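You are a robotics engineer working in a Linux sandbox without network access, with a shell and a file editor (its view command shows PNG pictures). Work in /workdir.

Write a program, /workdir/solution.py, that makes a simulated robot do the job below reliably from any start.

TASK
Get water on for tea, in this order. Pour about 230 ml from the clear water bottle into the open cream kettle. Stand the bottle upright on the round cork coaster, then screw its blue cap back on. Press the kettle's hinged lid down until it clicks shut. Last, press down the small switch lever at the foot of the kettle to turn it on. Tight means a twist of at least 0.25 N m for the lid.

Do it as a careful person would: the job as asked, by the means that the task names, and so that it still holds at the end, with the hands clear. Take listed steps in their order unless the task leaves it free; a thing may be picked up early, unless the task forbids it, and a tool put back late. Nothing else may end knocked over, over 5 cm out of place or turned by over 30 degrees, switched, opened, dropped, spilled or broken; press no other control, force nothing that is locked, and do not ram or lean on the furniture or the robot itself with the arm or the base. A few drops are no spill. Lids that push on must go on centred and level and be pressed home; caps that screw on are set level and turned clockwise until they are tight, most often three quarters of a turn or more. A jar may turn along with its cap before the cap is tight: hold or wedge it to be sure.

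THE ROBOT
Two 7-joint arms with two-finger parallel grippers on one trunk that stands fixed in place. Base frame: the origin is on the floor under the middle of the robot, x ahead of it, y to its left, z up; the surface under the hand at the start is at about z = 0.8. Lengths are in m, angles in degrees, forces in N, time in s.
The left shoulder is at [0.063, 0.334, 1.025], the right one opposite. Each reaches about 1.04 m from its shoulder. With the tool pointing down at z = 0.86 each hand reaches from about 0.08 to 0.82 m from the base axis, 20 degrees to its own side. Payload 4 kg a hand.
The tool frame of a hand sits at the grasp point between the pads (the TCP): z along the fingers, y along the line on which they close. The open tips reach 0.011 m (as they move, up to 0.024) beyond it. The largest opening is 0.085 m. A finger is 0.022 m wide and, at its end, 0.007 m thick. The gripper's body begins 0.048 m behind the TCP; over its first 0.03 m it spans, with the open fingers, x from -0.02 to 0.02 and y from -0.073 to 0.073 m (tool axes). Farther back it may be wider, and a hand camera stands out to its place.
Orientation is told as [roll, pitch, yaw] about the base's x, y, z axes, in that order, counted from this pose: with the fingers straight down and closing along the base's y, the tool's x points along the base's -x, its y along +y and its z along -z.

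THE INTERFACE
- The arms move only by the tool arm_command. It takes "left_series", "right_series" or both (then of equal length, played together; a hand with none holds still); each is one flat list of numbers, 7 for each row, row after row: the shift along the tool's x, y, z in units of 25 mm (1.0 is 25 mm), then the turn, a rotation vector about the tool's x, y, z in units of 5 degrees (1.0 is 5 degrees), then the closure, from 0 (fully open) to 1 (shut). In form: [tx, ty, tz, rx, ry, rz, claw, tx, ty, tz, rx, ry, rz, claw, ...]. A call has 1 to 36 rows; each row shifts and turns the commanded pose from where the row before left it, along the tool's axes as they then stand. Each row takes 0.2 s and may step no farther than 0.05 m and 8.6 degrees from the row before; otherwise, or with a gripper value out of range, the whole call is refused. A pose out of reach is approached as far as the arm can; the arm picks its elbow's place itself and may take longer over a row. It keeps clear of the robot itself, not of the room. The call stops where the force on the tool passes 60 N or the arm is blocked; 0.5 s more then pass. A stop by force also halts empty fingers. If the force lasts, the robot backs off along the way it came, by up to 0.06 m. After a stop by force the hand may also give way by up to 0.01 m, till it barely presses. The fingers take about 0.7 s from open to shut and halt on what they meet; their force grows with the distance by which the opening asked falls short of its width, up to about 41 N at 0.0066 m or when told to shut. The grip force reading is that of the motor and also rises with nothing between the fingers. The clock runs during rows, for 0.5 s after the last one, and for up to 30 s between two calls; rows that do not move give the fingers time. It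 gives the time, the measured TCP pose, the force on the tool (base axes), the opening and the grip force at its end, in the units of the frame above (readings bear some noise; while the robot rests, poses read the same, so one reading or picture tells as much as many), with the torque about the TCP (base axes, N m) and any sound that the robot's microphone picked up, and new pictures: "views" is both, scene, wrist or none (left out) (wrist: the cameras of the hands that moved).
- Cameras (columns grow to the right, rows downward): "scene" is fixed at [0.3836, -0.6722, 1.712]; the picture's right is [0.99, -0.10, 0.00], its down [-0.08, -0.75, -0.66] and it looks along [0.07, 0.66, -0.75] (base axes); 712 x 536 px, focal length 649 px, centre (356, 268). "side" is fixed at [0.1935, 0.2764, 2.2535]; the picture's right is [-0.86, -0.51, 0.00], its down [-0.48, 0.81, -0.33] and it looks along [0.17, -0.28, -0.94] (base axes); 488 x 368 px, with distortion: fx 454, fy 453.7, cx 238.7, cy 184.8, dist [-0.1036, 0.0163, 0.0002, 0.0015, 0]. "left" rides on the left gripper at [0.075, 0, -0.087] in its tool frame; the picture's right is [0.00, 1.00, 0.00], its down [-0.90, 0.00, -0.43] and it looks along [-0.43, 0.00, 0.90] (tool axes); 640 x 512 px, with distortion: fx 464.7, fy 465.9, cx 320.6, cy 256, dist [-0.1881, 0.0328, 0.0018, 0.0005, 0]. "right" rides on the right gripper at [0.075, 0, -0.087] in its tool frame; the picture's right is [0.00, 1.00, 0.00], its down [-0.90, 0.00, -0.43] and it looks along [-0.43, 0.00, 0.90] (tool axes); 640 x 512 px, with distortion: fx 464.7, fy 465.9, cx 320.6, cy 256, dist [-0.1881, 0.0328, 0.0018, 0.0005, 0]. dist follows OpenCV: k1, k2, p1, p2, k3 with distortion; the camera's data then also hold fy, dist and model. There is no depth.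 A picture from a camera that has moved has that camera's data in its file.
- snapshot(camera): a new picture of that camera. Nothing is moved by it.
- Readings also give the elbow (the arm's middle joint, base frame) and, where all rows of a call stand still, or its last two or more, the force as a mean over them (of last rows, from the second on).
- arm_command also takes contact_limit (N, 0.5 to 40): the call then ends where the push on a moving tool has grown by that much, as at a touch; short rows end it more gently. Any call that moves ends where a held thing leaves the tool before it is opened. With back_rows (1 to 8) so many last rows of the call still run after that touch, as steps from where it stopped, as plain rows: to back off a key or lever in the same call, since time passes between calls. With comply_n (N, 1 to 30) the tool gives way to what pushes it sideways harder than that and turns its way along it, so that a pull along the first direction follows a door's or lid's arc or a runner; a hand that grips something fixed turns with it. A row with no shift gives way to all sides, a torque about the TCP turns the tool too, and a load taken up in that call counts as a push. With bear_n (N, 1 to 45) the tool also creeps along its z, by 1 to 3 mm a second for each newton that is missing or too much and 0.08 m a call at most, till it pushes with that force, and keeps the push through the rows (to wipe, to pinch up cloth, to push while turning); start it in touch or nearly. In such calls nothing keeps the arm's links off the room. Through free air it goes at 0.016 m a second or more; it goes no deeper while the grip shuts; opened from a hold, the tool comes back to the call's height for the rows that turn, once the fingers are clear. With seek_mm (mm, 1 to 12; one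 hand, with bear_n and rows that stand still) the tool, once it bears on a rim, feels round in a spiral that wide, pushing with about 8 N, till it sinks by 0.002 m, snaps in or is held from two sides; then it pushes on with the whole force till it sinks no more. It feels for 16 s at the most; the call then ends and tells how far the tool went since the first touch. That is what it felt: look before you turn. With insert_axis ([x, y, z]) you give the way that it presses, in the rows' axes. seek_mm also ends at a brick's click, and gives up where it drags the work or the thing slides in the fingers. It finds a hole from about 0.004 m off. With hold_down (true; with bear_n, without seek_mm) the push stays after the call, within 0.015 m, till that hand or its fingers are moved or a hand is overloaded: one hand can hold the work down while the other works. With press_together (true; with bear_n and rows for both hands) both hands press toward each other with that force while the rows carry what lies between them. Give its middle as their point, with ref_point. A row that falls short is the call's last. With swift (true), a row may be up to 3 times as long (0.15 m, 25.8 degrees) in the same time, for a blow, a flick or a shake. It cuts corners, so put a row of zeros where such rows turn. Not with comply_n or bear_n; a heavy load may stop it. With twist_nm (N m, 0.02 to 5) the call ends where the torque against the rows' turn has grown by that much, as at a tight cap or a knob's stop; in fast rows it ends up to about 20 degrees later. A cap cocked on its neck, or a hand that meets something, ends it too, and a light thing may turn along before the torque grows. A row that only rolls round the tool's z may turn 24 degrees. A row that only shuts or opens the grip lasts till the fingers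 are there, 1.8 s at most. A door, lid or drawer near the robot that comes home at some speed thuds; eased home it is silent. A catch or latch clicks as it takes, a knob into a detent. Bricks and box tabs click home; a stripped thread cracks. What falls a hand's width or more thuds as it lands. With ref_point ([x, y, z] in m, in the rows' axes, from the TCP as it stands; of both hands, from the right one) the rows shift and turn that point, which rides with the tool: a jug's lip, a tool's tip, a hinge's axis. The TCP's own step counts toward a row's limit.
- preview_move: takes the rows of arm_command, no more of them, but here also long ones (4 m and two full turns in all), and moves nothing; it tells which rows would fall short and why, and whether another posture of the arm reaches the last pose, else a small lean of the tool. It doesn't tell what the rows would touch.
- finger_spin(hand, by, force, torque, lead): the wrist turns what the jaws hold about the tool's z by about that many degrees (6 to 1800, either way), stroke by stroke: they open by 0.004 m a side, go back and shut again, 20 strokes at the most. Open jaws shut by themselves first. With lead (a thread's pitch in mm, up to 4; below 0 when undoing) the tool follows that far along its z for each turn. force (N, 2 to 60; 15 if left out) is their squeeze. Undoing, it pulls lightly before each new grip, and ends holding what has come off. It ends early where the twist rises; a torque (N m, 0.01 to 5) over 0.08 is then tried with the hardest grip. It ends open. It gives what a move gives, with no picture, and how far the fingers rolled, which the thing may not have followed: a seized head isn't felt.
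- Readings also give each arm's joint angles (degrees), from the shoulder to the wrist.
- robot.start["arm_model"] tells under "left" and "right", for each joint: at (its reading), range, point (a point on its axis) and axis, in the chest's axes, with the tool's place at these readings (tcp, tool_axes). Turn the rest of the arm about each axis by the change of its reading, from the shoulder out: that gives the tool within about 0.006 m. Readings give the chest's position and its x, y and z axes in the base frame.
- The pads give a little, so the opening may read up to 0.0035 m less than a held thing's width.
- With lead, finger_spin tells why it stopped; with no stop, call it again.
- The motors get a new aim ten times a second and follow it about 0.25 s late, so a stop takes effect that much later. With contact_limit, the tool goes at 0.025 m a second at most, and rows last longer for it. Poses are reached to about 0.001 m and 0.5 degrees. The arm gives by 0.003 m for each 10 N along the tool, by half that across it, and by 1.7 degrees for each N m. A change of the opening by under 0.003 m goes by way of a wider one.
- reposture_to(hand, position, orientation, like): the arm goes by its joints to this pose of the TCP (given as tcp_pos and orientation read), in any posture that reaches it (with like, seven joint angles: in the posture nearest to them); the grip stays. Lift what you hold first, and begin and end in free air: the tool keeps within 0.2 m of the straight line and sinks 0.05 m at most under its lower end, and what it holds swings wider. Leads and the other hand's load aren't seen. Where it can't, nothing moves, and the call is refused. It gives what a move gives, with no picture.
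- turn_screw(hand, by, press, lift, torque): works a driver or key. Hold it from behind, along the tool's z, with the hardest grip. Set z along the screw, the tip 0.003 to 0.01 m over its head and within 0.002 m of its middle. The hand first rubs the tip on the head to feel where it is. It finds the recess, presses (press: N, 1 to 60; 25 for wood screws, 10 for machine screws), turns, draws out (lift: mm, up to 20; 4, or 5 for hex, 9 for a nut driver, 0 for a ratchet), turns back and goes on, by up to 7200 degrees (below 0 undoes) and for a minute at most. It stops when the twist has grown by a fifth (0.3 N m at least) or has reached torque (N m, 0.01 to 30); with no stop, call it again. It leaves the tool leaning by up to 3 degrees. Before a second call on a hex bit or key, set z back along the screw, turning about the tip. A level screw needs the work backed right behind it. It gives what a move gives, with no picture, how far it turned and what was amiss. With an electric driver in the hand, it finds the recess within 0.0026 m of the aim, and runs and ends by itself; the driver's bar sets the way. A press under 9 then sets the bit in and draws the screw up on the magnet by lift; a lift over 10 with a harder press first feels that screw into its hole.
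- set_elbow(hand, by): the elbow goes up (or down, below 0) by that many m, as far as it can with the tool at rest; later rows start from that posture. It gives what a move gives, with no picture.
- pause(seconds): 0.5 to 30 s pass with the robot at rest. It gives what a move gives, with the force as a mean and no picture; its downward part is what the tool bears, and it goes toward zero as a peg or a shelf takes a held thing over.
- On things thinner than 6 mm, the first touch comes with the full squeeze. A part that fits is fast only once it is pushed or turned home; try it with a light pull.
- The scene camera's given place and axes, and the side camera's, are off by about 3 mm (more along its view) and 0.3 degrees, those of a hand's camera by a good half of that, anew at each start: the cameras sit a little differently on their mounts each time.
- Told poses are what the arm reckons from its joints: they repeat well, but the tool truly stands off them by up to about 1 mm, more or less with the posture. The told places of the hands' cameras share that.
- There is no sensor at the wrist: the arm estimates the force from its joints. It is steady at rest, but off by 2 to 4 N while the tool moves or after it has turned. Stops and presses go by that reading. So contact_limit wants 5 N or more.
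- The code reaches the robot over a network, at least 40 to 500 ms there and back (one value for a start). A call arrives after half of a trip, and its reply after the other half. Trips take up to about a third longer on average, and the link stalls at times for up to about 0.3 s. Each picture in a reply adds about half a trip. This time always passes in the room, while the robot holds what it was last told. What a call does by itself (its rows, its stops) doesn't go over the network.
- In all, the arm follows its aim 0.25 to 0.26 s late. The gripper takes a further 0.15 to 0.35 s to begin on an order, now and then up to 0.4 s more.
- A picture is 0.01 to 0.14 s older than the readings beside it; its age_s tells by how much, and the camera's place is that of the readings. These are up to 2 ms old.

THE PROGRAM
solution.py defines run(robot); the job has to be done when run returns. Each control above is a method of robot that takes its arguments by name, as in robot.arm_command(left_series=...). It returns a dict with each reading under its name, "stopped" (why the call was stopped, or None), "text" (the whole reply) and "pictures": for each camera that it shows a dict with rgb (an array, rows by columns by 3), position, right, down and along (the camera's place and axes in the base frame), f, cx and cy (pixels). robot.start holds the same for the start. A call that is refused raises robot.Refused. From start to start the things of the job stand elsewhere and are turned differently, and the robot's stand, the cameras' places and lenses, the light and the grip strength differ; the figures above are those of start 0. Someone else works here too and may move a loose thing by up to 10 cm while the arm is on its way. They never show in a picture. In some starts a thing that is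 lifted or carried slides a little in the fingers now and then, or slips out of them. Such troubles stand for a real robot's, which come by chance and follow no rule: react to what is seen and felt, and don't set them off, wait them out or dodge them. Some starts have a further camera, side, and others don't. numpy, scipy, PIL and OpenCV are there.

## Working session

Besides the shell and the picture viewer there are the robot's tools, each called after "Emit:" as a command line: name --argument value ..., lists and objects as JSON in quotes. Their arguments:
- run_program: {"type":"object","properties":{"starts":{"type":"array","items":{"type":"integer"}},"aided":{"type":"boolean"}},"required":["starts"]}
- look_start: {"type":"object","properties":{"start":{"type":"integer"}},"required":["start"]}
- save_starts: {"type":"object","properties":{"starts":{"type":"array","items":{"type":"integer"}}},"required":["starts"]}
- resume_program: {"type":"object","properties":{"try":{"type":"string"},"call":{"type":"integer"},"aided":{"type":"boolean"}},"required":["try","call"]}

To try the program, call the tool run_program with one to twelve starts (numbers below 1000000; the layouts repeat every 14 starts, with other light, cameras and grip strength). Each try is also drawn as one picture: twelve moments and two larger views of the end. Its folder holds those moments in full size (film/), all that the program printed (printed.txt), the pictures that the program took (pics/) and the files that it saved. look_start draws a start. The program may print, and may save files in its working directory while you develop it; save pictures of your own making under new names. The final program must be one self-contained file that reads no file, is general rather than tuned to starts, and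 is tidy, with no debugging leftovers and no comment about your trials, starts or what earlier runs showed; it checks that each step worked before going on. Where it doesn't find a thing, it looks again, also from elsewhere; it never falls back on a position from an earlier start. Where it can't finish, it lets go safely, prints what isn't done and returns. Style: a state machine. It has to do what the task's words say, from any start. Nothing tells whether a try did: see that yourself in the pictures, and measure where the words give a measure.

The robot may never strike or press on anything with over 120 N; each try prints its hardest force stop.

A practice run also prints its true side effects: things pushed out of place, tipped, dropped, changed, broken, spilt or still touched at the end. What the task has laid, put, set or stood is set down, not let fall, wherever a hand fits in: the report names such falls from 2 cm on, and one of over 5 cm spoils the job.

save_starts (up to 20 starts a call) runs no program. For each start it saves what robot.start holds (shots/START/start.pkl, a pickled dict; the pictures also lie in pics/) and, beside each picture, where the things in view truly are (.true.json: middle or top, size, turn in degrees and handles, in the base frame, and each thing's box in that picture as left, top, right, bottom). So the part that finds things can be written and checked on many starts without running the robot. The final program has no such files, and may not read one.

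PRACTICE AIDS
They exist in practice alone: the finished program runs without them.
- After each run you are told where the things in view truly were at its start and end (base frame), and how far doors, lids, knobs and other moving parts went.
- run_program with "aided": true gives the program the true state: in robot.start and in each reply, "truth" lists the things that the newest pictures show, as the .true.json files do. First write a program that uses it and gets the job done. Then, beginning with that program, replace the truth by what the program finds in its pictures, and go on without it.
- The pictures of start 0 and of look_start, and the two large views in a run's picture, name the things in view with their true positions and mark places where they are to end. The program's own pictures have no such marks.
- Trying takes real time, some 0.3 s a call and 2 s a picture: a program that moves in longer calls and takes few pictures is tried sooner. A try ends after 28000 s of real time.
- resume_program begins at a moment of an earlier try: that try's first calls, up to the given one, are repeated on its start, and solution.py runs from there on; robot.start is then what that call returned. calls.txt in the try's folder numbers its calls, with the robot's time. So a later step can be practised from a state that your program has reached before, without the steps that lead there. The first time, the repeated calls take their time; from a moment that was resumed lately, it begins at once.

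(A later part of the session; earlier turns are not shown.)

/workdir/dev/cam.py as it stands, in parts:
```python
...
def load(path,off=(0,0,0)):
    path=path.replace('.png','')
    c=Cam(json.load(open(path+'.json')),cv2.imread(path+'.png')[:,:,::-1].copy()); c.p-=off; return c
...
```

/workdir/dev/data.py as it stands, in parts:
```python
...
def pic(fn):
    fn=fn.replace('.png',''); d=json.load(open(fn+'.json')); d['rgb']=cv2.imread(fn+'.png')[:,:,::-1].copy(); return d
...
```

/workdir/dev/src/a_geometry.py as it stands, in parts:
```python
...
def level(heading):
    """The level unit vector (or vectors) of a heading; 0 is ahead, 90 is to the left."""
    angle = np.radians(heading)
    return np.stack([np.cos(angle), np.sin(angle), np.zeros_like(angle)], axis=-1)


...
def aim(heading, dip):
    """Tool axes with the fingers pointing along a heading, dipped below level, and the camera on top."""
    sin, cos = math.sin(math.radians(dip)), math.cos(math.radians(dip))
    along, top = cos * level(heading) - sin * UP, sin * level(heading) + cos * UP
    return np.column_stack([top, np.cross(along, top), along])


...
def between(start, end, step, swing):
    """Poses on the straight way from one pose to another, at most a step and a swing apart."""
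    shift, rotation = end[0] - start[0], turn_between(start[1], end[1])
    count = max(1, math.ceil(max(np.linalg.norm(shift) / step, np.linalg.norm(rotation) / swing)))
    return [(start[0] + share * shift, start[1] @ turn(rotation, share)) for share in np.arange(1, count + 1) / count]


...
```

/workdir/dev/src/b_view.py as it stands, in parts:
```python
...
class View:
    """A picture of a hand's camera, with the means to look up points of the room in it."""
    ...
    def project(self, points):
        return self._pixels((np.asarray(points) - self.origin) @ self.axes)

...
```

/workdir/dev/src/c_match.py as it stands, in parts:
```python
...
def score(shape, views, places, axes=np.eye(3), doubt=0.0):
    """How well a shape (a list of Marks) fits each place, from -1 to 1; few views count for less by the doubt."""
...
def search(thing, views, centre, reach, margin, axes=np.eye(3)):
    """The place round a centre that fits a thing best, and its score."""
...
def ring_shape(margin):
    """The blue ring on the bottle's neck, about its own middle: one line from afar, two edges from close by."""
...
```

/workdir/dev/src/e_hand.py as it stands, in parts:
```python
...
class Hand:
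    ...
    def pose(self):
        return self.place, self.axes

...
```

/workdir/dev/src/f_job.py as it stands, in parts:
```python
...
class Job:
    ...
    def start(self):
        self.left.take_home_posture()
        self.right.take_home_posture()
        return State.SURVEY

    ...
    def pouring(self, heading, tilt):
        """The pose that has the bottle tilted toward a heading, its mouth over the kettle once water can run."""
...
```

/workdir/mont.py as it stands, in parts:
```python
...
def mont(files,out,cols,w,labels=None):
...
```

```bash
cd /workdir; cat dev/src/f_job.py; cat dev/build.sh dev/dbg.py dev/lg.sh dev/res.py
```

```text
# ---------------------------------------------------------------- the job

SHUT, OPEN, CAP_OPEN = 1.0, 0.0, 0.42
FINGERTIP = np.array([0.0, 0.0, 0.024])
BOTTLE_DIP, CARRY_Z = 30, 1.13
CAREFULLY = {"step": 0.02, "swing": 4.0}


class State(Enum):
    START = "start"
    SURVEY = "survey"
    TAKE_BOTTLE = "take_bottle"
    POUR = "pour"
    STAND_BOTTLE = "stand_bottle"
    TAKE_CAP = "take_cap"
    SCREW_CAP = "screw_cap"
    SHUT_LID = "shut_lid"
    SWITCH_ON = "switch_on"
    CLEAR = "clear"


class Job:
    """The states of the job. Each does one step, checks it and returns the next state."""

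    def __init__(self, robot):
        self.robot = robot
        self.left, self.right = Hand(robot, "left"), Hand(robot, "right")
        self.done = set()
        self.clutter = self.kettle = self.kettle_heading = self.bottle = self.cap = self.coaster = None
        self.ring_in_grip = self.cap_in_hand = self.full_ml = None

    def run(self, state=State.START):
        while state:
            state = getattr(self, state.value)()

    # ---- shared means

    def choose(self, hand, opening, ways, preferred):
        """The key of the reachable way with most room, or of those with room enough the nearest to the preferred."""
        def merit(key):
            return min(self.clutter.clearance(ways[key], hand_spheres(opening)), 0.015) - 3e-4 * abs(key - preferred)

        for key in sorted(ways, key=merit, reverse=True)[:8]:
            if hand.can_reach(ways[key]):
                return key
        raise Setback(f"the {hand.side} hand has no way there")

    def find(self, thing, views, expected, reach, margin, least, name):
        place, fit = search(thing, views, expected, reach, margin)
        require(fit > least, f"{name} is not to be seen")
        return place

    def find_bottle(self, views, expected, reach):
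        return self.find(ring_shape, views, expected + RING_HEIGHT * UP, reach, 0.003, 0.25, "the bottle") - RING_HEIGHT * UP

    def find_cap(self, views, expected, reach):
        return self.find(cap_shape, views, expected, reach, 0.004, 0.6, "the cap")

    def find_coaster(self, views, expected, reach):
        return self.find(coaster_shape, views, expected, reach, 0.006, 0.4, "the coaster")

    def of_kettle(self, point):
        return self.kettle + turn(UP, self.kettle_heading) @ point

    # ---- survey

    def start(self):
        self.left.take_home_posture()
        self.right.take_home_posture()
        return State.SURVEY

    def survey(self):
        sweeps = []
        for hand, first_y in ((self.right, -0.36), (self.left, 0.44)):
            sweeps.append([])
            for i in range(5):
                place = [0.35 + 0.05 * (i % 2), first_y - 0.1 * i * hand.outward, 1.34]
                hand.move(camera_pose(place, -5 * (i + 1) * hand.outward, 64.5 - 7 * (i % 2)))
                sweeps[-1].append(hand.look())
            hand.move(hand.home)
        views = sweeps[0] + sweeps[1]
        self.clutter = Clutter(map_clutter(sweeps))
        self.kettle, self.kettle_heading, fit = find_kettle(views, TABLE_MIDDLE, TABLE_REACH, True)
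        require(fit > 0.35, "the kettle is not to be seen")
        self.bottle = self.find_bottle(views, TABLE_MIDDLE, TABLE_REACH)
        self.cap = self.find_cap(views, TABLE_MIDDLE, TABLE_REACH)
        self.coaster = self.find_coaster(views, TABLE_MIDDLE, TABLE_REACH)
        self.clutter.remove(self.bottle, BOTTLE_RADIUS + 0.016, BOTTLE_HEIGHT + 0.02)
        self.clutter.remove(self.cap, CAP_RADIUS + 0.012, 0.05)
        return State.TAKE_BOTTLE

    # ---- the bottle

    def close_on_bottle(self, dip, height, short, headings, preferred):
        """Comes up to the bottle along the fingers, looking all the way, and grips it."""
        hand = self.right

        def at(heading, back):
            axes = aim(heading, dip)
            return self.bottle + height * UP - short * level(heading) - back * axes[:, 2], axes

        def way(heading):
            start, axes = at(heading, 0.15)
            return [(np.array([*start[:2], 1.17]), axes), (start, axes), at(heading, 0)]

        heading = self.choose(hand, 0.085, {heading: way(heading) for heading in headings}, preferred)
        hand.grip(OPEN)
        hand.move(*way(heading)[:2])
        views = []
        for back in (0.07, 0.0, None):
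            views.append(hand.look())
            seen = self.find_bottle(views[-1:], self.bottle, (0.03, 0.03, 0))
            require(apart(seen, self.bottle) < 0.015, "the bottle has been moved")
            self.bottle = seen
            if back is not None or not hand.is_at(at(heading, 0), 0.003):
                hand.move(at(heading, back or 0), step=0.015, within=0.002)
        require(0.052 < hand.grip(SHUT) < 0.068, "the fingers did not close on the bottle")
        return heading, views[:2]

    def look_at_held_bottle(self):
        """Finds the ring in the grip's frame: at the TCP, with z along the bottle. Gives the view in that frame."""
        hand = self.right
        view = hand.look().in_frame(hand.place, hand.axes @ aim(0, BOTTLE_DIP).T)
        expected = (RING_HEIGHT - GRIP_HEIGHT) * UP
        self.ring_in_grip = self.find(ring_shape, [view], expected, (0.024, 0.003, 0.03), 0.003, 0.3, "the held bottle")
        return view

    def holding(self, foot, heading):
        """The pose of the right hand that has the held bottle upright with its foot there."""
        return foot + RING_HEIGHT * UP - turn(UP, heading) @ (self.ring_in_grip * [1, 0, 1]), aim(heading, BOTTLE_DIP)

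    def take_bottle(self):
        hand = self.right
        heading, views = self.close_on_bottle(BOTTLE_DIP, GRIP_HEIGHT, 0, range(-20, 65, 5), 15)
        surface, fit = search(water_shape, views, self.bottle + 0.1 * UP, (0.002, 0.002, 0.06), 0.001)
        self.full_ml = volume_below(surface[2] - self.bottle[2])
        self.look_at_held_bottle()
        hand.move((hand.place + 0.03 * UP - 0.005 * level(heading), hand.axes), step=0.01)
        self.look_at_held_bottle()
        lifted = np.array([*(hand.place - 0.015 * level(heading))[:2], CARRY_Z])
        hand.move((lifted, hand.axes), (lifted - 0.11 * level(heading), hand.axes), **CAREFULLY)
        self.look_at_held_bottle()
        return State.POUR

    def water_in_bottle(self):
        view = self.look_at_held_bottle()
        foot = self.ring_in_grip - RING_HEIGHT * UP
        surface, fit = search(water_shape, [view], foot + 0.09 * UP, (0.004, 0.004, 0.06), 0.001)
        return volume_below(surface[2] - foot[2]), fit

    def pouring(self, heading, tilt):
        """The pose that has the bottle tilted toward a heading, its mouth over the kettle once water can run."""
        back = np.interp(tilt, [0, 45, 65], [0.17, 0.06, 0.018])
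        height = KETTLE_HEIGHT + np.interp(tilt, [0, 45, 70, 88], [0.2, 0.16, 0.115, 0.095])
        mouth = self.kettle - back * level(heading) + height * UP
        place, axes = self.holding(-BOTTLE_HEIGHT * UP, heading + 75)
        tipped = turn(level(heading + 90), tilt)
        return mouth + tipped @ place, tipped @ axes

    def pour(self):
        hand = self.right
        ways = {offset: [self.pouring(self.kettle_heading - 180 + offset, tilt) for tilt in (0, 20, 45, 65, 80, 92)]
                for offset in (-25, -15, -35, -5)}
        heading = self.kettle_heading - 180 + self.choose(hand, 0.06, ways, -25)

        def through(*tilts):
            return [self.pouring(heading, tilt) for tilt in tilts]

        hand.move(*through(0), **CAREFULLY)
        self.look_at_held_bottle()
        tilt = tilt_that_keeps(self.full_ml - POUR_ML)
        hand.move(*through(20, 45, 55, 65), step=0.02, swing=3.5)
        hand.move(*through(70, 80, tilt), step=0.02, swing=0.6, within=0.002)
        hand.wait(16)
        hand.move(*through(70, 65, 45, 20, 0), **CAREFULLY)
        hand.wait(1)
        self.water_in_bottle()
        return State.STAND_BOTTLE

    def stand_bottle(self):
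        hand, eye = self.right, self.left
        eye.move(looking_at(self.coaster + 0.05 * UP, -50, 50, 0.48))
        self.coaster = self.find_coaster([eye.look()], self.coaster, (0.12, 0.12, 0))

        def over(heading, height):
            return self.holding(self.coaster + (COASTER_HEIGHT + height) * UP, heading)

        def way(heading):
            above, axes = over(heading, CARRY_Z - TABLE_Z - COASTER_HEIGHT - GRIP_HEIGHT)
            return [(np.array([min(above[0], LANE_X + 0.08), hand.place[1], CARRY_Z]), aim(heading / 2, BOTTLE_DIP)), (above, axes), over(heading, 0)]

        hand.move(way(40)[0], **CAREFULLY)
        hand.raise_elbow()
        heading = self.choose(hand, 0.085, {heading: way(heading) for heading in range(20, 80, 10)}, 50)
        hand.move(*way(heading)[:2], **CAREFULLY)
        self.water_in_bottle()
        self.coaster = self.find_coaster([eye.look()], self.coaster, (0.12, 0.12, 0))
        hand.move(over(heading, 0.012), step=0.012, swing=3, within=0.002)
        self.coaster = self.find_coaster([eye.look()], self.coaster, (0.12, 0.12, 0))
        self.look_at_held_bottle()
        require(hand.touch(-0.025 * UP, 6), "the bottle did not touch down")
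        self.bottle = np.array([*hand.place[:2], TABLE_Z + COASTER_HEIGHT])
        hand.grip(OPEN)
        hand.move((hand.place - 0.08 * hand.axes[:, 2], hand.axes), step=0.015)
        self.bottle = self.find_bottle([hand.look()], self.bottle, (0.03, 0.03, 0))
        self.coaster = self.find_coaster([eye.look()], self.coaster, (0.12, 0.12, 0))
        hand.go_home(-0.25)
        eye.go_home()
        require(apart(self.bottle, self.coaster) < 0.015, "the bottle is not on the coaster")
        return State.TAKE_CAP

    # ---- the cap

    def take_cap(self):
        hand = self.left
        rim = level(np.arange(0, 360, 10))
        self.clutter.add(np.vstack([self.bottle + BOTTLE_RADIUS * rim + 0.15 * UP, self.bottle + RING_RADIUS * rim + BOTTLE_HEIGHT * UP]))

        def at(heading, height):
            return self.cap + height * UP, aim(heading, 90)

        def way(heading):
            lane = np.array([LANE_X, self.cap[1], UNDER_SHELF_Z + 0.03])
            return [(lane, aim(heading / 2, 90)), at(heading, UNDER_SHELF_Z - TABLE_Z), at(heading, CAP_GRIP_HEIGHT)]

        heading = self.choose(hand, 0.05, {heading: way(heading) for heading in range(-180, 130, 10)}, 0)
        hand.closure = CAP_OPEN
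        hand.move(*way(heading)[:2])
        for height in (0.13, 0.06, CAP_GRIP_HEIGHT, None):
            seen = self.find_cap([hand.look()], self.cap, (0.03, 0.03, 0))
            require(apart(seen, self.cap) < 0.015, "the cap has been moved")
            self.cap = seen
            if height is not None or not hand.is_at(at(heading, CAP_GRIP_HEIGHT), 0.002):
                hand.move(at(heading, height or CAP_GRIP_HEIGHT), step=0.015, within=0.0015)
        require(0.027 < hand.grip(SHUT) < 0.036, "the fingers did not close on the cap")
        self.cap_in_hand = hand.in_tool(self.cap)
        hand.move(at(heading, 0.045), step=0.01)
        self.look_at_held_cap()
        hand.move(at(heading, UNDER_SHELF_Z - TABLE_Z), step=0.025)
        self.look_at_held_cap()
        self.clutter.remove(self.bottle, BOTTLE_RADIUS + 0.002, BOTTLE_HEIGHT + 0.02)
        return State.SCREW_CAP

    def look_at_held_cap(self):
        hand = self.left
        view = hand.look()
        cap = self.find(cap_shape, [view], hand.in_room(self.cap_in_hand), (0.012, 0.012, 0), 0.002, 0.5, "the held cap")
        self.cap_in_hand = hand.in_tool(cap)
        return view

    def screw_cap(self):
        hand, heading = self.left, 90
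        hover = np.array([*self.bottle[:2], UNDER_SHELF_Z])
        halfway = (heading + (heading_of(hand.axes[:, 0]) + 190) % 360 - 190) / 2
        hand.move(((hand.place + hover) / 2, aim(halfway, 90)), (hover - 0.02 * level(heading), aim(heading, 90)), step=0.025)
        self.close_on_bottle(18, GRIP_HEIGHT - 0.007, 0.005, range(30, 75, 5), 50)
        view = self.look_at_held_cap()
        self.bottle = self.find_bottle([view], self.bottle, (0.015, 0.015, 0))
        lip, axes = self.bottle + BOTTLE_HEIGHT * UP, aim(heading, 90)
        hand.move((lip + 0.012 * UP - axes @ self.cap_in_hand, axes), step=0.01, within=0.0008)
        self.look_at_held_cap()
        require(hand.touch(-0.026 * UP, 5), "the cap did not touch the neck")
        hand.hold_still(4, bear_n=6)
        require(hand.in_room(self.cap_in_hand)[2] < lip[2] - 0.003, "the cap did not go over the neck")
        for _ in range(3):
            reply = hand.note(self.robot.finger_spin(hand="left", by=360, force=20, torque=CAP_TORQUE, lead=2.7))
            if reply["stopped"]:
                break
        hand.grip(CAP_OPEN)
        hand.move((np.array([*hand.place[:2], UNDER_SHELF_Z]), hand.axes), step=0.015)
        hand.look()
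        self.right.grip(OPEN)
        self.right.move((self.right.place - 0.08 * self.right.axes[:, 2], self.right.axes), step=0.015)
        self.right.look()
        hand.go_home(0.5)
        self.right.go_home()
        return State.SHUT_LID

    # ---- the kettle

    def look_at_kettle(self, lid_open):
        hand, views = self.right, []
        for heading in (25, -5):
            hand.move(looking_at(self.kettle + 0.1 * UP, heading, 62, 0.45))
            views.append(hand.look())
        self.kettle, self.kettle_heading, fit = find_kettle(views, self.kettle, (0.12, 0.12, 0), lid_open)
        require(fit > 0.35, "the kettle is not to be seen")
        return views

    def shut_lid(self):
        hand = self.right
        self.look_at_kettle(True)

        def behind_lid(angle, gap, along=0.107):
            axes = aim(self.kettle_heading, 90 - 0.43 * angle)
            return self.of_kettle(LID_HINGE + turn([0, -1, 0], angle) @ [along, 0, gap]) - axes @ FINGERTIP, axes

        start, axes = behind_lid(82, 0.045)
        hand.closure, clicks = SHUT, hand.clicks
        hand.move((np.array([*start[:2], 1.22]), axes), (start, axes))
        hand.move(*(behind_lid(angle, 0.012 if angle > 30 else 0.02) for angle in (82, 70, 55, 40, 25, 12)), step=0.008, swing=3)
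        axes = aim(self.kettle_heading, 90)
        hand.move((self.of_kettle(LID_KNOB + 0.012 * UP) - axes @ FINGERTIP, axes), step=0.01)
        require(hand.touch(-0.025 * UP, 10), "the lid's knob was not felt")
        hand.move((hand.place + 0.1 * UP, hand.axes))
        require(hand.clicks > clicks, "the lid did not click")
        hand.go_home()
        return State.SWITCH_ON

    def switch_on(self):
        hand = self.right
        hand.grip(OPEN)
        self.look_at_kettle(False)
        paddle = self.of_kettle(SWITCH_RADIUS * level(SWITCH_HEADING) + SWITCH_HEIGHT * UP)
        axes = aim(self.kettle_heading + SWITCH_HEADING - 155, 62)

        def above(height):
            return paddle + height * UP - axes @ (FINGERTIP - [0.011, 0, 0]), axes

        watch = (above(0.27)[0] - 0.03 * level(heading_of(axes[:, 2])), axes)
        hand.closure, clicks = SHUT, hand.clicks
        hand.move(watch)
        hand.look()
        hand.move(above(0.05), above(0.008), step=0.02, within=0.002)
        hand.touch(-0.02 * UP, 8)
        hand.move(above(0.05), watch)
        hand.look()
        require(hand.clicks > clicks, "the switch did not click")
        return State.CLEAR

    def clear(self):
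        self.right.go_home()
        return None


def run(robot):
    Job(robot).run()
#!/bin/sh
cd /workdir/dev; cat src/*.py "$@" > ../solution.py; python3 -m py_compile ../solution.py

# ================= development log
import os,time,traceback,pickle
_L=open('log.txt','w')
def log(*a): print(*a,file=_L,flush=True)
np.set_printoptions(suppress=True,precision=4,linewidth=220)
class _Spy:
    def __init__(s,r): s.r=r; s.start=r.start; s.Refused=r.Refused; s.n=0; s.seen={}
    def __getattr__(s,name):
        f=getattr(s.r,name)
        def call(**kw):
            s.n+=1
            try: r=f(**kw)
            except s.Refused as e: log(s.n,name,'REFUSED',e); raise
            if name=='snapshot':
                log(s.n,'snap',kw['camera'])
                for t in r.get('truth') or []:
                    if t['name'] in('water bottle','coaster','kettle') or (t['name']=='lid' and t['size'][0]<.04):
                        c=t.get('centre',t.get('top')); k=t['name']
                        if k not in s.seen or np.abs(np.subtract(c,s.seen[k]))[:2].max()>.002: log('      TRUTH',k,c,t.get('tilt',''))
                        s.seen[k]=c
                return r
            h=kw.get('hand') or ('left' if 'left_series' in kw else 'right')
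            x=[l[:200] for l in r['text'].split('\n') if l and not l.startswith(('left_','right_','chest','clock','truth')) and 'joints allow' not in l]
            if name=='preview_move': log(s.n,'preview',h,x)
            else: log(s.n,name[:7],h[0],'t',r['clock'],r[h+'_tcp_pos'],'w',r[h+'_gripper_width'],'q',[round(q) for q in r[h+'_joint angles']],'F',r[h+'_contact_force'],{k:v for k,v in kw.items() if 'series' not in k and k not in('hand','position','orientation','like')} or '',x or '')
            return r
        return call
def _wrap(owner,name,show):
    f=getattr(owner,name) if owner else globals()[name]
    def g(*a,**k):
        r=f(*a,**k); log('   ',name,show(a,r)); return r
    setattr(owner,name,g) if owner else globals().__setitem__(name,g)
_wrap(None,'search',lambda a,r:'%s %s fit %.2f d %s'%(a[0].__name__,r[0],r[1],((r[0]-a[2])*1000).round(1)))
_wrap(None,'find_kettle',lambda a,r:r)
_wrap(Job,'water_in_bottle',lambda a,r:r)
_wrap(Job,'choose',lambda a,r:(r,{k:round(a[0].clutter.clearance(w,hand_spheres(a[2]))*1000) for k,w in a[3].items()}))
_wrap(Job,'look_at_held_bottle',lambda a,r:a[0].ring_in_grip*1000)
_wrap(Job,'look_at_held_cap',lambda a,r:a[0].cap_in_hand)
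for _s in State:
    def _mk(n,f):
        def g(self):
            log('==',n,'after call',self.robot.n,'cpu',round(time.process_time()))
            pickle.dump({k:(v.points if k=='clutter' and v else None if k=='setbacks' else v) for k,v in self.__dict__.items() if k not in('robot','left','right')}|{'closures':(self.left.closure,self.right.closure)},open(f'job_{self.robot.n}_{n}.pkl','wb'))
            try: return f(self)
            except Setback as e: log('!! SETBACK',n,e); raise
        return g
    setattr(Job,_s.value,_mk(_s.value,getattr(Job,_s.value)))
_run=run
def run(robot):
    try:
        if 'RESUME' in globals():
            spy=_Spy(robot); spy.start=robot.pause(seconds=.5); spy.n=RESUME_N+1; job=Job(spy); d=pickle.loads(RESUME)
            job.left.closure,job.right.closure=d.pop('closures'); d['clutter']=d['clutter'] is not None and Clutter(d['clutter']) or None
            d.pop('setbacks',0); job.__dict__.update(d); job.run(State(RESUME_STATE))
        else: _run(_Spy(robot))
    except Exception: t=traceback.format_exc(); log(t); print(t[-300:])
#!/bin/sh
# lg.sh RUN [from-pattern]
sed -n "/${2:-== take_bottle}/,\$p" /workdir/runs/$1/log.txt | grep -v '^  File\|^    ~\|snap \|^    [a-z_ ,.]*[=(:]\|^  *[~^]\+$\|every row is in reach' | sed 's/np.float64//g; s/arm_com //; s/, / /g' | cut -c1-${3:-190}
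import sys,glob,subprocess,re
run,state=sys.argv[1:3]; k=int(sys.argv[3]) if len(sys.argv)>3 else 0
f=sorted(glob.glob(f'/workdir/runs/{run}/job_*_{state}.pkl'),key=lambda x:int(re.search(r'job_(\d+)',x)[1]))[k]; n=int(re.search(r'job_(\d+)',f)[1])
open('/workdir/dev/_res.py','w').write(f'\nRESUME={open(f,"rb").read()!r}\nRESUME_N={n}\nRESUME_STATE={state!r}\n')
subprocess.run(['/workdir/dev/build.sh','dbg.py','_res.py',*sys.argv[4:]]); print('resume',run,'call',n)
```

```bash
cd /workdir; ls runs/013_start0 runs/013_start0/pics | head -120 | tr '\n' ' '; cat mont.py; cat dev/data.py; tail -5 runs/013_start0/calls.txt | cut -c1-200
```

```text
runs/013_start0: calls.txt film film.png job_0_start.pkl job_24_take_bottle.pkl job_2_survey.pkl job_38_pour.pkl job_50_stand_bottle.pkl job_68_take_cap.pkl job_82_screw_cap.pkl log.txt pics printed.txt solution.py  runs/013_start0/pics: 000_left.json 000_left.png 000_right.json 000_right.png 000_scene.json 000_scene.png 000_side.json 000_side.png 006_right.json 006_right.png 008_right.json 008_right.png 011_right.json 011_right.png 013_right.json 013_right.png 015_right.json 015_right.png 019_left.json 019_left.png 021_left.json 021_left.png 024_left.json 024_left.png 026_left.json 026_left.png 028_left.json 028_left.png 036_right.json 036_right.png 038_right.json 038_right.png 040_right.json 040_right.png 043_right.json 043_right.png 045_right.json 045_right.png 048_right.json 048_right.png 051_right.json 051_right.png 064_right.json 064_right.png 066_left.json 066_left.png 073_right.json 073_right.png 074_left.json 074_left.png 076_left.json 076_left.png 077_right.json 077_right.png 082_right.json 082_right.png 083_left.json 083_left.png 089_left.json 089_left.png 092_left.json 092_left.png 094_left.json 094_left.png 096_left.json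 096_left.png 099_left.json 099_left.png 102_left.json 102_left.png 108_right.json 108_right.png import sys,cv2,numpy as np
def mont(files,out,cols,w,labels=None):
    ims=[]
    for i,f in enumerate(files):
        im=cv2.imread(f) if isinstance(f,str) else f
        h=int(im.shape[0]*w/im.shape[1]); im=cv2.resize(im,(w,h),interpolation=cv2.INTER_AREA if w<im.shape[1] else cv2.INTER_CUBIC)
        if labels: cv2.putText(im,str(labels[i]),(4,16),0,0.55,(0,255,255),2)
        ims.append(im)
    H=max(i.shape[0] for i in ims)
    ims=[np.pad(i,((0,H-i.shape[0]),(0,0),(0,0))) for i in ims]
    while len(ims)%cols: ims.append(np.zeros_like(ims[0]))
    cv2.imwrite(out,np.vstack([np.hstack(ims[i:i+cols]) for i in range(0,len(ims),cols)]))
if __name__=='__main__':
    mont(sys.argv[4:],sys.argv[1],int(sys.argv[2]),int(sys.argv[3]),[f[-28:] for f in sys.argv[4:]])
import sys,glob,json,pickle,os,time,warnings
warnings.filterwarnings('ignore')
sys.path.insert(0,'/workdir')
for f in sorted(glob.glob('/workdir/dev/src/*.py')): exec(compile(open(f).read(),f,'exec'))
from mont import mont
np.set_printoptions(suppress=True,precision=4,linewidth=200)
def pic(fn):
    fn=fn.replace('.png',''); d=json.load(open(fn+'.json')); d['rgb']=cv2.imread(fn+'.png')[:,:,::-1].copy(); return d
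def survey(s):
    d=f'/workdir/runs/{"010" if s in (1,6) else "011"}_start{s}'
    f=sorted(x for x in glob.glob(d+'/pics/*.png') if x.endswith(('left.png','right.png')) and '/000_' not in x)
    return [View(pic(x),.085) for x in f]
def truth(s):
    th={}
    for f in glob.glob(f'/workdir/shots/{s}/pics/*.true.json'):
        for t in json.load(open(f))['things']: th[t['name']]=t
    k=np.array(th['kettle']['centre'][:2])+[0,.034]; off=np.round((k-[.55,-.25])/.05)*.05
    return dict(bottle=np.array(th['water bottle']['centre'][:2]),coaster=np.array(th['coaster'].get('top',th['coaster'].get('centre'))[:2]),kettle=k,cap=off+[.53,.17],off=off)
def show(fn,im): cv2.imwrite('/workdir/v/'+fn,np.clip(im,0,255).astype('u1')[...,::-1] if im.ndim==3 else np.clip(im,0,255).astype('u1'))
def toolpose(v):
    """tool pose from a view, by the nominal mount"""
    c2t=(np.array([[0,1,0],[-1,0,0],[0,0,1]])@turn([0,1,0],CAMERA_PITCH)).T
    R=v.axes@c2t.T; return v.origin-R@CAMERA_MOUNT,R
83 191.5 s arm_command
84 192.0 s preview_move
85 193.0 s arm_command
86 199.1 s arm_command
87 199.4 s snapshot
```

```bash
cd /workdir; P=runs/013_start0/pics; python3 mont.py v/a.png 3 520 $P/108_right.png $P/082_right.png $P/083_left.png $P/077_right.png $P/076_left.png $P/073_right.png
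```

```text
(no output)
```

View /workdir/v/a.png

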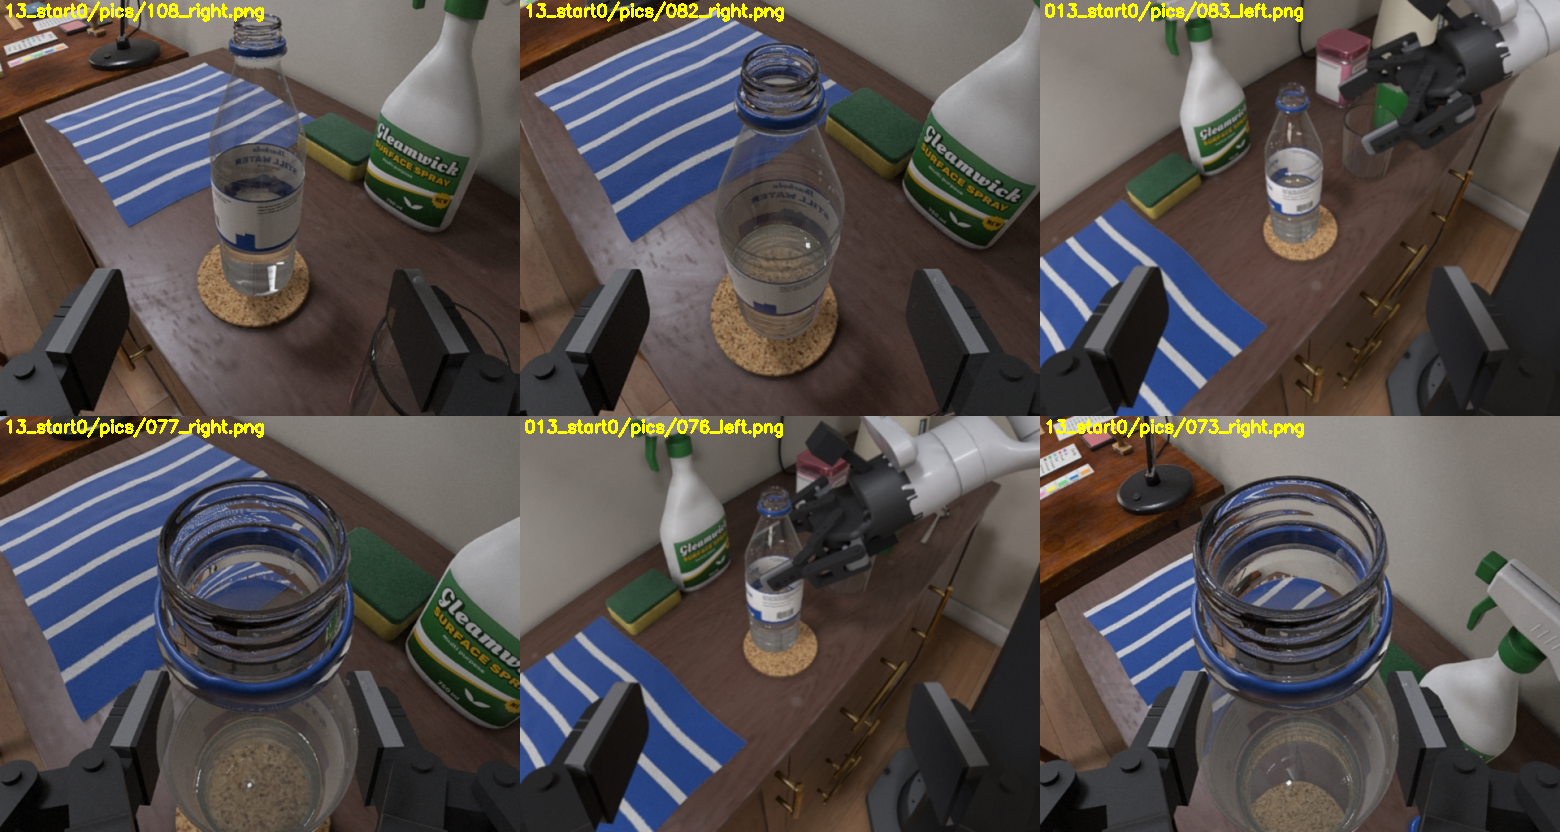

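```bash
cd /workdir; ls dev dev/* | head -60 | tr '\n' ' '; echo; dev/lg.sh 013_start0 '== survey' 260 | sed -n '12,30p'; grep -h ' q \|q\[' runs/012_start0/log.txt | cut -c1-130 | sed -n '12,50p'; python3 - <<'E'
import pickle
s=pickle.load(open('/workdir/shots/0/start.pkl','rb'))
print(s['arm_model']['right'])
E
```

```text
dev/base.py dev/build.sh dev/cam.py dev/cloud0.npy dev/cloud12.npy dev/cloud5.npy dev/cloud9.npy dev/data.py dev/dbg.py dev/e1.py dev/e2.py dev/e3.py dev/e4.py dev/e5.py dev/e6.py dev/e7.py dev/e8.py dev/kin.py dev/lg.sh dev/res.py dev/t1.py dev/t10.py dev/t11.py dev/t12.py dev/t13.py dev/t14.py dev/t15.py dev/t16.py dev/t2.py dev/t3.py dev/t4.py dev/t5.py dev/t6.py dev/t7.py dev/t8.py dev/t9.py  dev: base.py build.sh cam.py cloud0.npy cloud12.npy cloud5.npy cloud9.npy data.py dbg.py e1.py e2.py e3.py e4.py e5.py e6.py e7.py e8.py kin.py lg.sh res.py src t1.py 
16 l t 32.7 [0.4346 0.3329 1.2295] w 0.0853 q [14 -29 15 118 -7 34 18] F [4.4 -5.1 -6.0]  
18 l t 34.8 [0.3689 0.2358 1.2271] w 0.0853 q [7 -33 -4 115 -6 47 5] F [1.6 -5.5 -7.4]  
20 l t 36.8 [0.4321 0.1277 1.2311] w 0.0853 q [2 -22 -22 114 -6 30 -3] F [2.9 -6.7 -6.0]  
      TRUTH lid [0.53 0.17 0.806] 0
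22 l t 39.0 [0.3681 0.0313 1.2264] w 0.0853 q [-6 -22 -43 105 -2 42 -16] F [2.4 -7.9 -6.1]  
24 l t 42.4 [0.4212 0.3614 1.2293] w 0.0853 q [2 -27 7 112 -3 45 8] F [4.2 -6.6 -8.5]  
    search body [ 0.5503 -0.2512  0.8   ] fit 0.72 d [ -59.7 -326.2    0. ]
    search ring_shape [ 0.7161 -0.0341  1.001 ] fit 0.45 d [ 106.1 -109.1    0. ]
    search cap_shape [0.5305 0.171  0.8   ] fit 0.81 d [-79.5  96.    0. ]
    search coaster_shape [0.4285 0.2603 0.8   ] fit 0.69 d [-181.5  185.3    0. ]
== take_bottle after call 24 cpu 20
26 r t 62.9 [0.4235 -0.3591 1.2295] w 0.0853 q [2 -26 7 112 -3 45 8] F [2.3 3.3 0.9]  
27 r t 67.4 [0.5909 -0.0675 1.009] w 0.0853 q [-1 30 -49 122 126 45 -129] F [0.9 4.5 0.8]  
    search ring_shape [ 0.715  -0.0339  1.001 ] fit 0.71 d [-1.1  0.2  0. ]
29 r t 69.9 [0.6566 -0.0509 0.9698] w 0.0853 q [2 40 -45 113 130 46 -126] F [1.4 2.1 2.2]  
    search ring_shape [ 0.714  -0.0343  1.001 ] fit 0.65 d [-0.9 -0.4  0. ]
31 r t 72.3 [0.7141 -0.0337 0.9354] w 0.0853 q [4 49 -42 103 135 44 -124] F [2.4 4.0 1.4]  
    search ring_shape [ 0.714  -0.0343  1.001 ] fit 0.62 d [-0.1  0.   0. ]
33 r t 75.0 [0.7137 -0.0345 0.9361] w 0.0601 q [4 49 -42 103 135 45 -124] F [1.4 2.8 5.4]  
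20 arm_com l t 36.8 [0.4326, 0.1279, 1.2305] w 0.0853 q [1, -22, -23, 114, -6, 29, -3] F [2.8, -6.6, -5.4]  
22 arm_com l t 39.0 [0.3675, 0.032, 1.2275] w 0.0853 q [-6, -22, -43, 104, -3, 42, -16] F [2.8, -7.9, -6.5]  
24 arm_com l t 42.4 [0.4217, 0.3598, 1.2279] w 0.0853 q [1, -27, 7, 112, -3, 45, 8] F [3.7, -6.8, -8.3]  
26 arm_com r t 64.0 [0.4212, -0.3595, 1.2283] w 0.0853 q [1, -27, 7, 112, -3, 45, 8] F [2.6, 3.7, 1.4]  
27 arm_com r t 68.4 [0.5958, 0.0103, 1.0111] w 0.0853 q [-91, -57, -110, 86, 2, 35, -71] F [2.0, 2.4, 2.4]  
29 arm_com r t 71.0 [0.6582, -0.0113, 0.9704] w 0.0853 q [-100, -61, -113, 84, 0, 28, -68] F [0.3, 1.7, 1.5]  
31 arm_com r t 73.3 [0.7152, -0.0328, 0.9344] w 0.0853 q [-108, -65, -116, 80, -2, 24, -67] F [1.6, 3.6, 1.1]  
33 arm_com r t 76.0 [0.7147, -0.0329, 0.9355] w 0.0601 q [-108, -65, -116, 80, -2, 24, -67] F [0.8, 3.8, 4.3]  
35 arm_com r t 78.1 [0.7104, -0.0315, 0.9646] w 0.0601 q [-108, -62, -117, 79, 1, 26, -67] F [1.6, 3.5, -3.1]  
37 arm_com r t 82.6 [0.5936, 0.0112, 1.1306] w 0.0601 q [-91, -47, -108, 76, 7, 48, -64] F [0.0, 3.0, -2.5]  
41 arm_com r t 86.2 [0.6204, -0.0967, 1.1342] w 0.0596 q [-102, -51, -106, 69, 5, 61, -69] F [1.6, 2.7, -1.6]  
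43 arm_com r t 91.8 [0.5837, -0.1738, 1.1011] w 0.0596 q [-87, -26, -99, 122, -12, -8, -91] F [2.6, 5.0, -3.2]  
44 arm_com r t 99.8 [0.5885, -0.1665, 1.1022] w 0.0596 q [-103, -21, -117, 131, -10, -34, -107] F [4.0, 3.5, -3.2]  
45 arm_com r t 101.8 [0.5887, -0.1652, 1.1029] w 0.0596 q [-105, -21, -119, 132, -9, -38, -111] F [5.3, 4.0, -2.3]  
46 pause r t 118.7 [0.5886, -0.1651, 1.1031] w 0.0596 q [-105, -21, -119, 132, -9, -38, -111] F [3.7, 3.8, 0.5] {'seconds': 16} 
47 arm_com r t 124.7 [0.6206, -0.0991, 1.1346] w 0.0596 q [-101, -52, -104, 70, 4, 60, -68] F [0.3, 1.8, -1.3]  
48 pause r t 126.5 [0.6204, -0.0986, 1.1349] w 0.0596 q [-101, -51, -104, 70, 4, 60, -68] F [0.6, 2.6, -0.2] {'seconds': 1} 
50 arm_com l t 129.9 [0.2602, 0.4593, 1.1131] w 0.0853 q [45, -72, 63, 116, 4, 72, 64] F [3.2, -6.6, -3.1]  
53 arm_com r t 141.7 [0.4316, 0.2564, 1.1329] w 0.0596 q [-80, -73, -59, 94, -114, 78, 46] F [3.4, 4.2, -0.4]  
56 arm_com r t 146.6 [0.4409, 0.2431, 0.9685] w 0.0596 q [-79, -88, -70, 108, -132, 74, 57] F [3.2, 2.9, -0.6]  
{'at': [34.65, -0.55, 6.82, 74.81, 0.07, 105.68, 152.17], 'range': [[-175.0, 175.0], [-126.0, 126.0], [-175.0, 175.0], [2.0, 145.0], [-175.0, 175.0], [-117.0, 117.0], [-175.0, 175.0]], 'point': [[0.06, -0.33, -0.1284], [0.0631, -0.3344, 0.0], [0.065, -0.3408, 0.2104], [0.0604, -0.3363, 0.4207], [0.2349, -0.2371, 0.4773], [0.325, -0.1894, 0.506], [0.325, -0.1891, 0.3385]], 'axis': [[0.0, 0.0, 1.0], [-0.5686, 0.8226, 0.0], [0.0079, 0.0054, -1.0], [-0.4668, 0.8843, 0.0011], [-0.8514, -0.4491, -0.2711], [-0.4665, 0.8845, 0.0], [-0.0008, -0.0004, 1.0]], 'slides': [False, False, False, False, False, False, False], 'tcp': [0.3251, -0.1891, 0.1965], 'tool_axes': [[-1.0, 0.0004, -0.0008], [0.0004, 1.0, 0.0004], [0.0008, 0.0004, -1.0]]}
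```

```bash
cd /workdir; cat dev/kin.py; python3 - <<'E'
import pickle,numpy as np
for i in range(20):
    s=pickle.load(open(f'/workdir/shots/{i}/start.pkl','rb'))
    print(i,s['chest position'],np.round(s['chest axes'][0],3),np.round(s['right_tcp_pos'],2),np.round(s['left_tcp_pos'],2),list(s['pictures']))
E
```

```text
class Chain:
    def __init__(s,start,h):
        m=start['arm_model'][h]; o=np.array(start['chest position'])
        s.at=np.radians(m['at']); s.lim=np.radians(m['range']); s.pt=np.array(m['point'])+o
        s.ax=np.array(m['axis']); s.ax/=np.linalg.norm(s.ax,axis=1)[:,None]
        s.tcp=np.array(m['tcp'])+o; s.R0=Rot.from_matrix(np.array(m['tool_axes']).T).as_matrix()
    def fk(s,q):
        R=np.eye(3); t=np.zeros(3); P=[];A=[]
        for pt,ax,T in zip(s.pt,s.ax,rot(s.ax*(q-s.at)[:,None])):
            P.append(R@pt+t); A.append(R@ax); t=t+R@(pt-T@pt); R=R@T
        return R@s.tcp+t,R@s.R0,np.array(P),np.array(A)
    def ik(s,p,R,q,pull=.3,n=60):
        q=q.copy()
        for i in range(n):
            c,C,P,A=s.fk(q)
            e=np.r_[p-c,.3*rvec(R@C.T)]
            J=np.vstack([np.cross(A,c-P).T,.3*A.T])
            Ji=J.T@np.linalg.inv(J@J.T+1e-4*np.eye(6))
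            g=np.zeros(7); g[2]=-pull*q[2]
            dq=Ji@e+(np.eye(7)-Ji@J)@g*(i<n-8)
            q=np.clip(q+dq*min(1,.25/max(1e-9,abs(dq).max())),*s.lim.T)
        c,C,P,A=s.fk(q)
        return q,np.linalg.norm(p-c)+.3*np.linalg.norm(rvec(R@C.T)),P
0 [0.0, -0.0001, 1.0247] [ 1. -0.  0.] [ 0.33 -0.19  1.22] [0.37 0.05 1.22] ['scene', 'right', 'left', 'side']
1 [0.0, 0.0001, 1.0248] [ 1. -0.  0.] [ 0.34 -0.17  1.22] [0.33 0.55 1.22] ['scene', 'right', 'left', 'side']
2 [-0.0, 0.0001, 1.0248] [ 1. -0.  0.] [ 0.33 -0.17  1.22] [0.36 0.1  1.22] ['scene', 'right', 'left', 'side']
3 [0.0002, 0.0002, 1.0249] [ 1. -0.  0.] [ 0.32 -0.19  1.22] [0.37 0.07 1.22] ['scene', 'right', 'left', 'side']
4 [0.0, -0.0, 1.0247] [ 1. -0.  0.] [ 0.33 -0.18  1.22] [0.33 0.55 1.22] ['scene', 'right', 'left', 'side']
5 [-0.0, 0.0001, 1.0248] [ 1. -0.  0.] [ 0.35 -0.13  1.24] [0.34 0.17 1.22] ['scene', 'right', 'left', 'side']
6 [-0.0, -0.0001, 1.025] [1. 0. 0.] [ 0.32 -0.21  1.22] [0.33 0.55 1.22] ['scene', 'right', 'left', 'side']
7 [0.0, -0.0001, 1.0248] [ 1. -0.  0.] [ 0.31 -0.21  1.22] [0.36 0.52 1.22] ['scene', 'right', 'left', 'side']
8 [0.0001, -0.0, 1.0247] [ 1. -0.  0.] [ 0.33 -0.18  1.22] [0.33 0.55 1.22] ['scene', 'right', 'left', 'side']
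9 [-0.0001, -0.0, 1.0247] [ 1. -0.  0.] [ 0.31 -0.21  1.22] [0.35 0.52 1.22] ['scene', 'right', 'left', 'side']
10 [0.0003, 0.0001, 1.0246] [ 1. -0.  0.] [ 0.34 -0.16  1.22] [0.32 0.56 1.22] ['scene', 'right', 'left', 'side']
11 [-0.0001, -0.0002, 1.0247] [ 1. -0.  0.] [ 0.33 -0.19  1.22] [0.36 0.1  1.22] ['scene', 'right', 'left', 'side']
12 [0.0001, 0.0, 1.0249] [ 1. -0.  0.] [ 0.35 -0.13  1.22] [0.34 0.17 1.22] ['scene', 'right', 'left', 'side']
13 [-0.0002, -0.0001, 1.0247] [ 1. -0.  0.] [ 0.32 -0.19  1.22] [0.37 0.09 1.22] ['scene', 'right', 'left', 'side']
14 [-0.0002, 0.0001, 1.0249] [1. 0. 0.] [ 0.32 -0.21  1.22] [0.37 0.05 1.22] ['scene', 'right', 'left', 'side']
15 [-0.0, -0.0, 1.0249] [ 1. -0.  0.] [ 0.35 -0.15  1.22] [0.35 0.13 1.22] ['scene', 'right', 'left', 'side']
16 [0.0, -0.0002, 1.0248] [1. 0. 0.] [ 0.31 -0.21  1.22] [0.37 0.08 1.22] ['scene', 'right', 'left', 'side']
17 [-0.0, 0.0, 1.0247] [ 1. -0.  0.] [ 0.34 -0.16  1.22] [0.37 0.08 1.22] ['scene', 'right', 'left', 'side']
18 [0.0001, 0.0001, 1.025] [ 1. -0.  0.] [ 0.34 -0.16  1.22] [0.35 0.12 1.22] ['scene', 'right', 'left', 'side']
19 [-0.0001, -0.0001, 1.0248] [ 1. -0.  0.] [ 0.36 -0.11  1.22] [0.31 0.57 1.25] ['scene', 'right', 'left', 'side']
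```

```bash
cd /workdir/dev; cat > arm.py <<'E'
from data import *
S0=pickle.load(open('/workdir/shots/0/start.pkl','rb'))
class Chain:
    def __init__(s,h,start=S0):
        m=start['arm_model'][h]; o=np.array(start['chest position'])
        s.at=np.radians(m['at']); s.lim=np.radians(m['range']); s.pt=np.array(m['point'])+o
        s.ax=np.array(m['axis']); s.ax/=np.linalg.norm(s.ax,axis=1)[:,None]
        s.tcp=np.array(m['tcp'])+o; s.R0=Rotation.from_matrix(np.array(m['tool_axes']).T).as_matrix()
    def fk(s,q):
        R=np.eye(3); t=np.zeros(3); P=[];A=[]
        for pt,ax,T in zip(s.pt,s.ax,Rotation.from_rotvec(s.ax*(q-s.at)[:,None]).as_matrix()):
            P.append(R@pt+t); A.append(R@ax); t=t+R@(pt-T@pt); R=R@T
        return R@s.tcp+t,R@s.R0,np.array(P),np.array(A)
    def step(s,pose,q,n=4):
        for i in range(n):
            c,C,P,A=s.fk(q)
            e=np.r_[pose[0]-c,.3*Rotation.from_matrix(pose[1]@C.T).as_rotvec()]
            J=np.vstack([np.cross(A,c-P).T,.3*A.T])
            dq=J.T@np.linalg.solve(J@J.T+1e-5*np.eye(6),e)
            q=q+dq*min(1,.25/max(1e-9,abs(dq).max()))
        return q
    def follow(s,q,poses):
        q=np.radians(q); last=s.fk(q)[:2]; out=[]
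        for p in poses:
            for m in between(last,p,.015,3): q=s.step(m,q,2)
            last=p; out.append(np.degrees(q))
        return out
    def elbow(s,q): return s.fk(np.radians(q))[2][3]
class Fake(Job):
    def __init__(s,kettle=(.55,-.25)): s.kettle=np.array([*kettle,.8]); s.ring_in_grip=np.array([0,0,.064])
if __name__=='__main__':
    c=Chain('right'); j=Fake()
    for hd in (15,-20):
        b=np.array([.715,-.034,.935]); ax=aim(hd,30); st=b-.15*ax[:,2]
        P=[(np.array([*st[:2],1.17]),ax),(st,ax),(b,ax),(np.array([*b[:2],1.13]),ax),(np.array([*b[:2],1.13])-.125*level(hd),ax)]+[j.pouring(-115,t) for t in (0,20,45,65,80,90)]
        for q in c.follow([2,-26,7,112,-3,45,8],P): print(q.round(),c.elbow(q).round(2))
        print()
E
python3 arm.py
```

```text
[-13.  12. -57. 105.  77.  30. -81.] [ 0.14 -0.36  1.44]
[  -2.   30.  -51.  122.  125.   46. -128.] [ 0.27 -0.35  1.39]
[   3.   50.  -44.  103.  134.   45. -122.] [ 0.38 -0.32  1.3 ]
[  1.  30. -45.  89.  88.  33. -80.] [ 0.27 -0.33  1.39]
[ -4.  14. -47. 110.  91.  28. -96.] [ 0.15 -0.34  1.43]
[  31.   39.  -35.   70.   79.   96. -108.] [ 0.29 -0.2   1.35]
[  21.   29.  -39.   87.   77.   80. -130.] [ 0.25 -0.26  1.39]
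[   9.   17.  -40.  106.   83.   56. -159.] [ 0.18 -0.32  1.43]
[   1.   12.  -39.  122.  108.   43. -199.] [ 0.14 -0.34  1.44]
[  -3.   15.  -41.  129.  129.   48. -230.] [ 0.16 -0.34  1.43]
[  -6.   18.  -43.  133.  140.   55. -246.] [ 0.18 -0.35  1.43]

[ -92.  -44. -109.   71.    9.   53.  -62.] [ 0.06 -0.03  1.32]
[ -91.  -56. -111.   87.    6.   35.  -73.] [0.05 0.02 1.25]
[-109.  -64. -118.   80.    3.   24.  -71.] [0.17 0.03 1.2 ]
[-112.  -48. -119.   65.    7.   43.  -58.] [ 0.16 -0.03  1.3 ]
[ -92.  -46. -111.   76.   11.   48.  -66.] [ 0.06 -0.02  1.31]
[-102.  -49. -108.   70.    9.   60.  -71.] [ 0.11 -0.01  1.29]
[ -95.  -43. -104.   86.    4.   42.  -82.] [ 0.07 -0.04  1.33]
[-88. -34. -97. 106.  -2.  17. -91.] [ 0.04 -0.09  1.37]
[-88. -26. -99. 122.  -7.  -9. -96.] [ 0.04 -0.14  1.4 ]
[ -98.  -22. -111.  129.   -8.  -26. -104.] [ 0.07 -0.17  1.41]
[-105.  -22. -118.  132.   -6.  -38. -113.] [ 0.09 -0.17  1.41]
```

```bash
cd /workdir/dev; cat > t17.py <<'E'
from data import *
P='/workdir/runs/013_start0/pics/'
ims=[]
for n,w,c in (('108_right',.085,[.435,.262,1.007]),('082_right',.085,[.435,.262,1.007]),('077_right',.06,[.435,.262,1.0205]),('073_right',.06,[.434,.261,1.196]),('083_left',.085,[.435,.262,1.007]),('036_right',.085,[.716,-.034,1.001])):
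    v=View(pic(P+n),w); c=np.array(c)
    print(n,[score(ring_shape(m),[v],c).round(2) for m in (.003,.0015,.0008)],search(ring_shape,[v],c,(.006,.006,0),.003))
    px=v.project(c); r=int(2.2*465*.0156/np.linalg.norm(c-v.origin)); k=300/(2*r)
    M=np.array([[k,0,150-k*px[0]],[0,k,150-k*px[1]]])
    a=cv2.warpAffine(v.rgb,M,(300,300),flags=cv2.INTER_CUBIC); b=cv2.warpAffine(v.blue,M,(300,300),flags=cv2.INTER_CUBIC)
    b=np.dstack([b*200+60]*3)
    mk=ring_shape(.003)[0]; facing=(v.origin-c)@mk.normals.T>=(mk.points[0]*mk.normals).sum(1)
    for i,col in enumerate(((255,0,0),(0,255,0),(255,255,0))):
        for p in v.project(c+mk.points[i][facing]): cv2.circle(b,tuple((M@[*p,1]).astype(int)),2,col,-1)
    ims+=[np.clip(np.vstack([a,b]),0,255).astype('u1')[...,::-1].copy()]
mont(ims,'/workdir/v/a.png',6,260)
E
python3 t17.py
```

```text
108_right [array([0.14]), array([0.43]), array([0.32])] (array([0.4339, 0.2605, 1.007 ]), np.float64(0.13832032680511475))
082_right [array([-0.1]), array([0.19]), array([0.13])] (array([0.4329, 0.2588, 1.007 ]), np.float64(0.6431963841120402))
077_right [array([-0.01]), array([-0.09]), array([-0.26])] (array([0.4302, 0.2581, 1.0205]), np.float64(0.18672524799000134))
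073_right [array([-0.4]), array([-0.25]), array([-0.07])] (array([0.4305, 0.2573, 1.196 ]), np.float64(0.7534471511840819))
083_left [array([0.48]), array([0.46]), array([0.32])] (array([0.4384, 0.2608, 1.007 ]), np.float64(0.7751715183258057))
036_right [array([0.72]), array([0.59]), array([0.41])] (array([ 0.715 , -0.0338,  1.001 ]), np.float64(0.7050995826721191))
```

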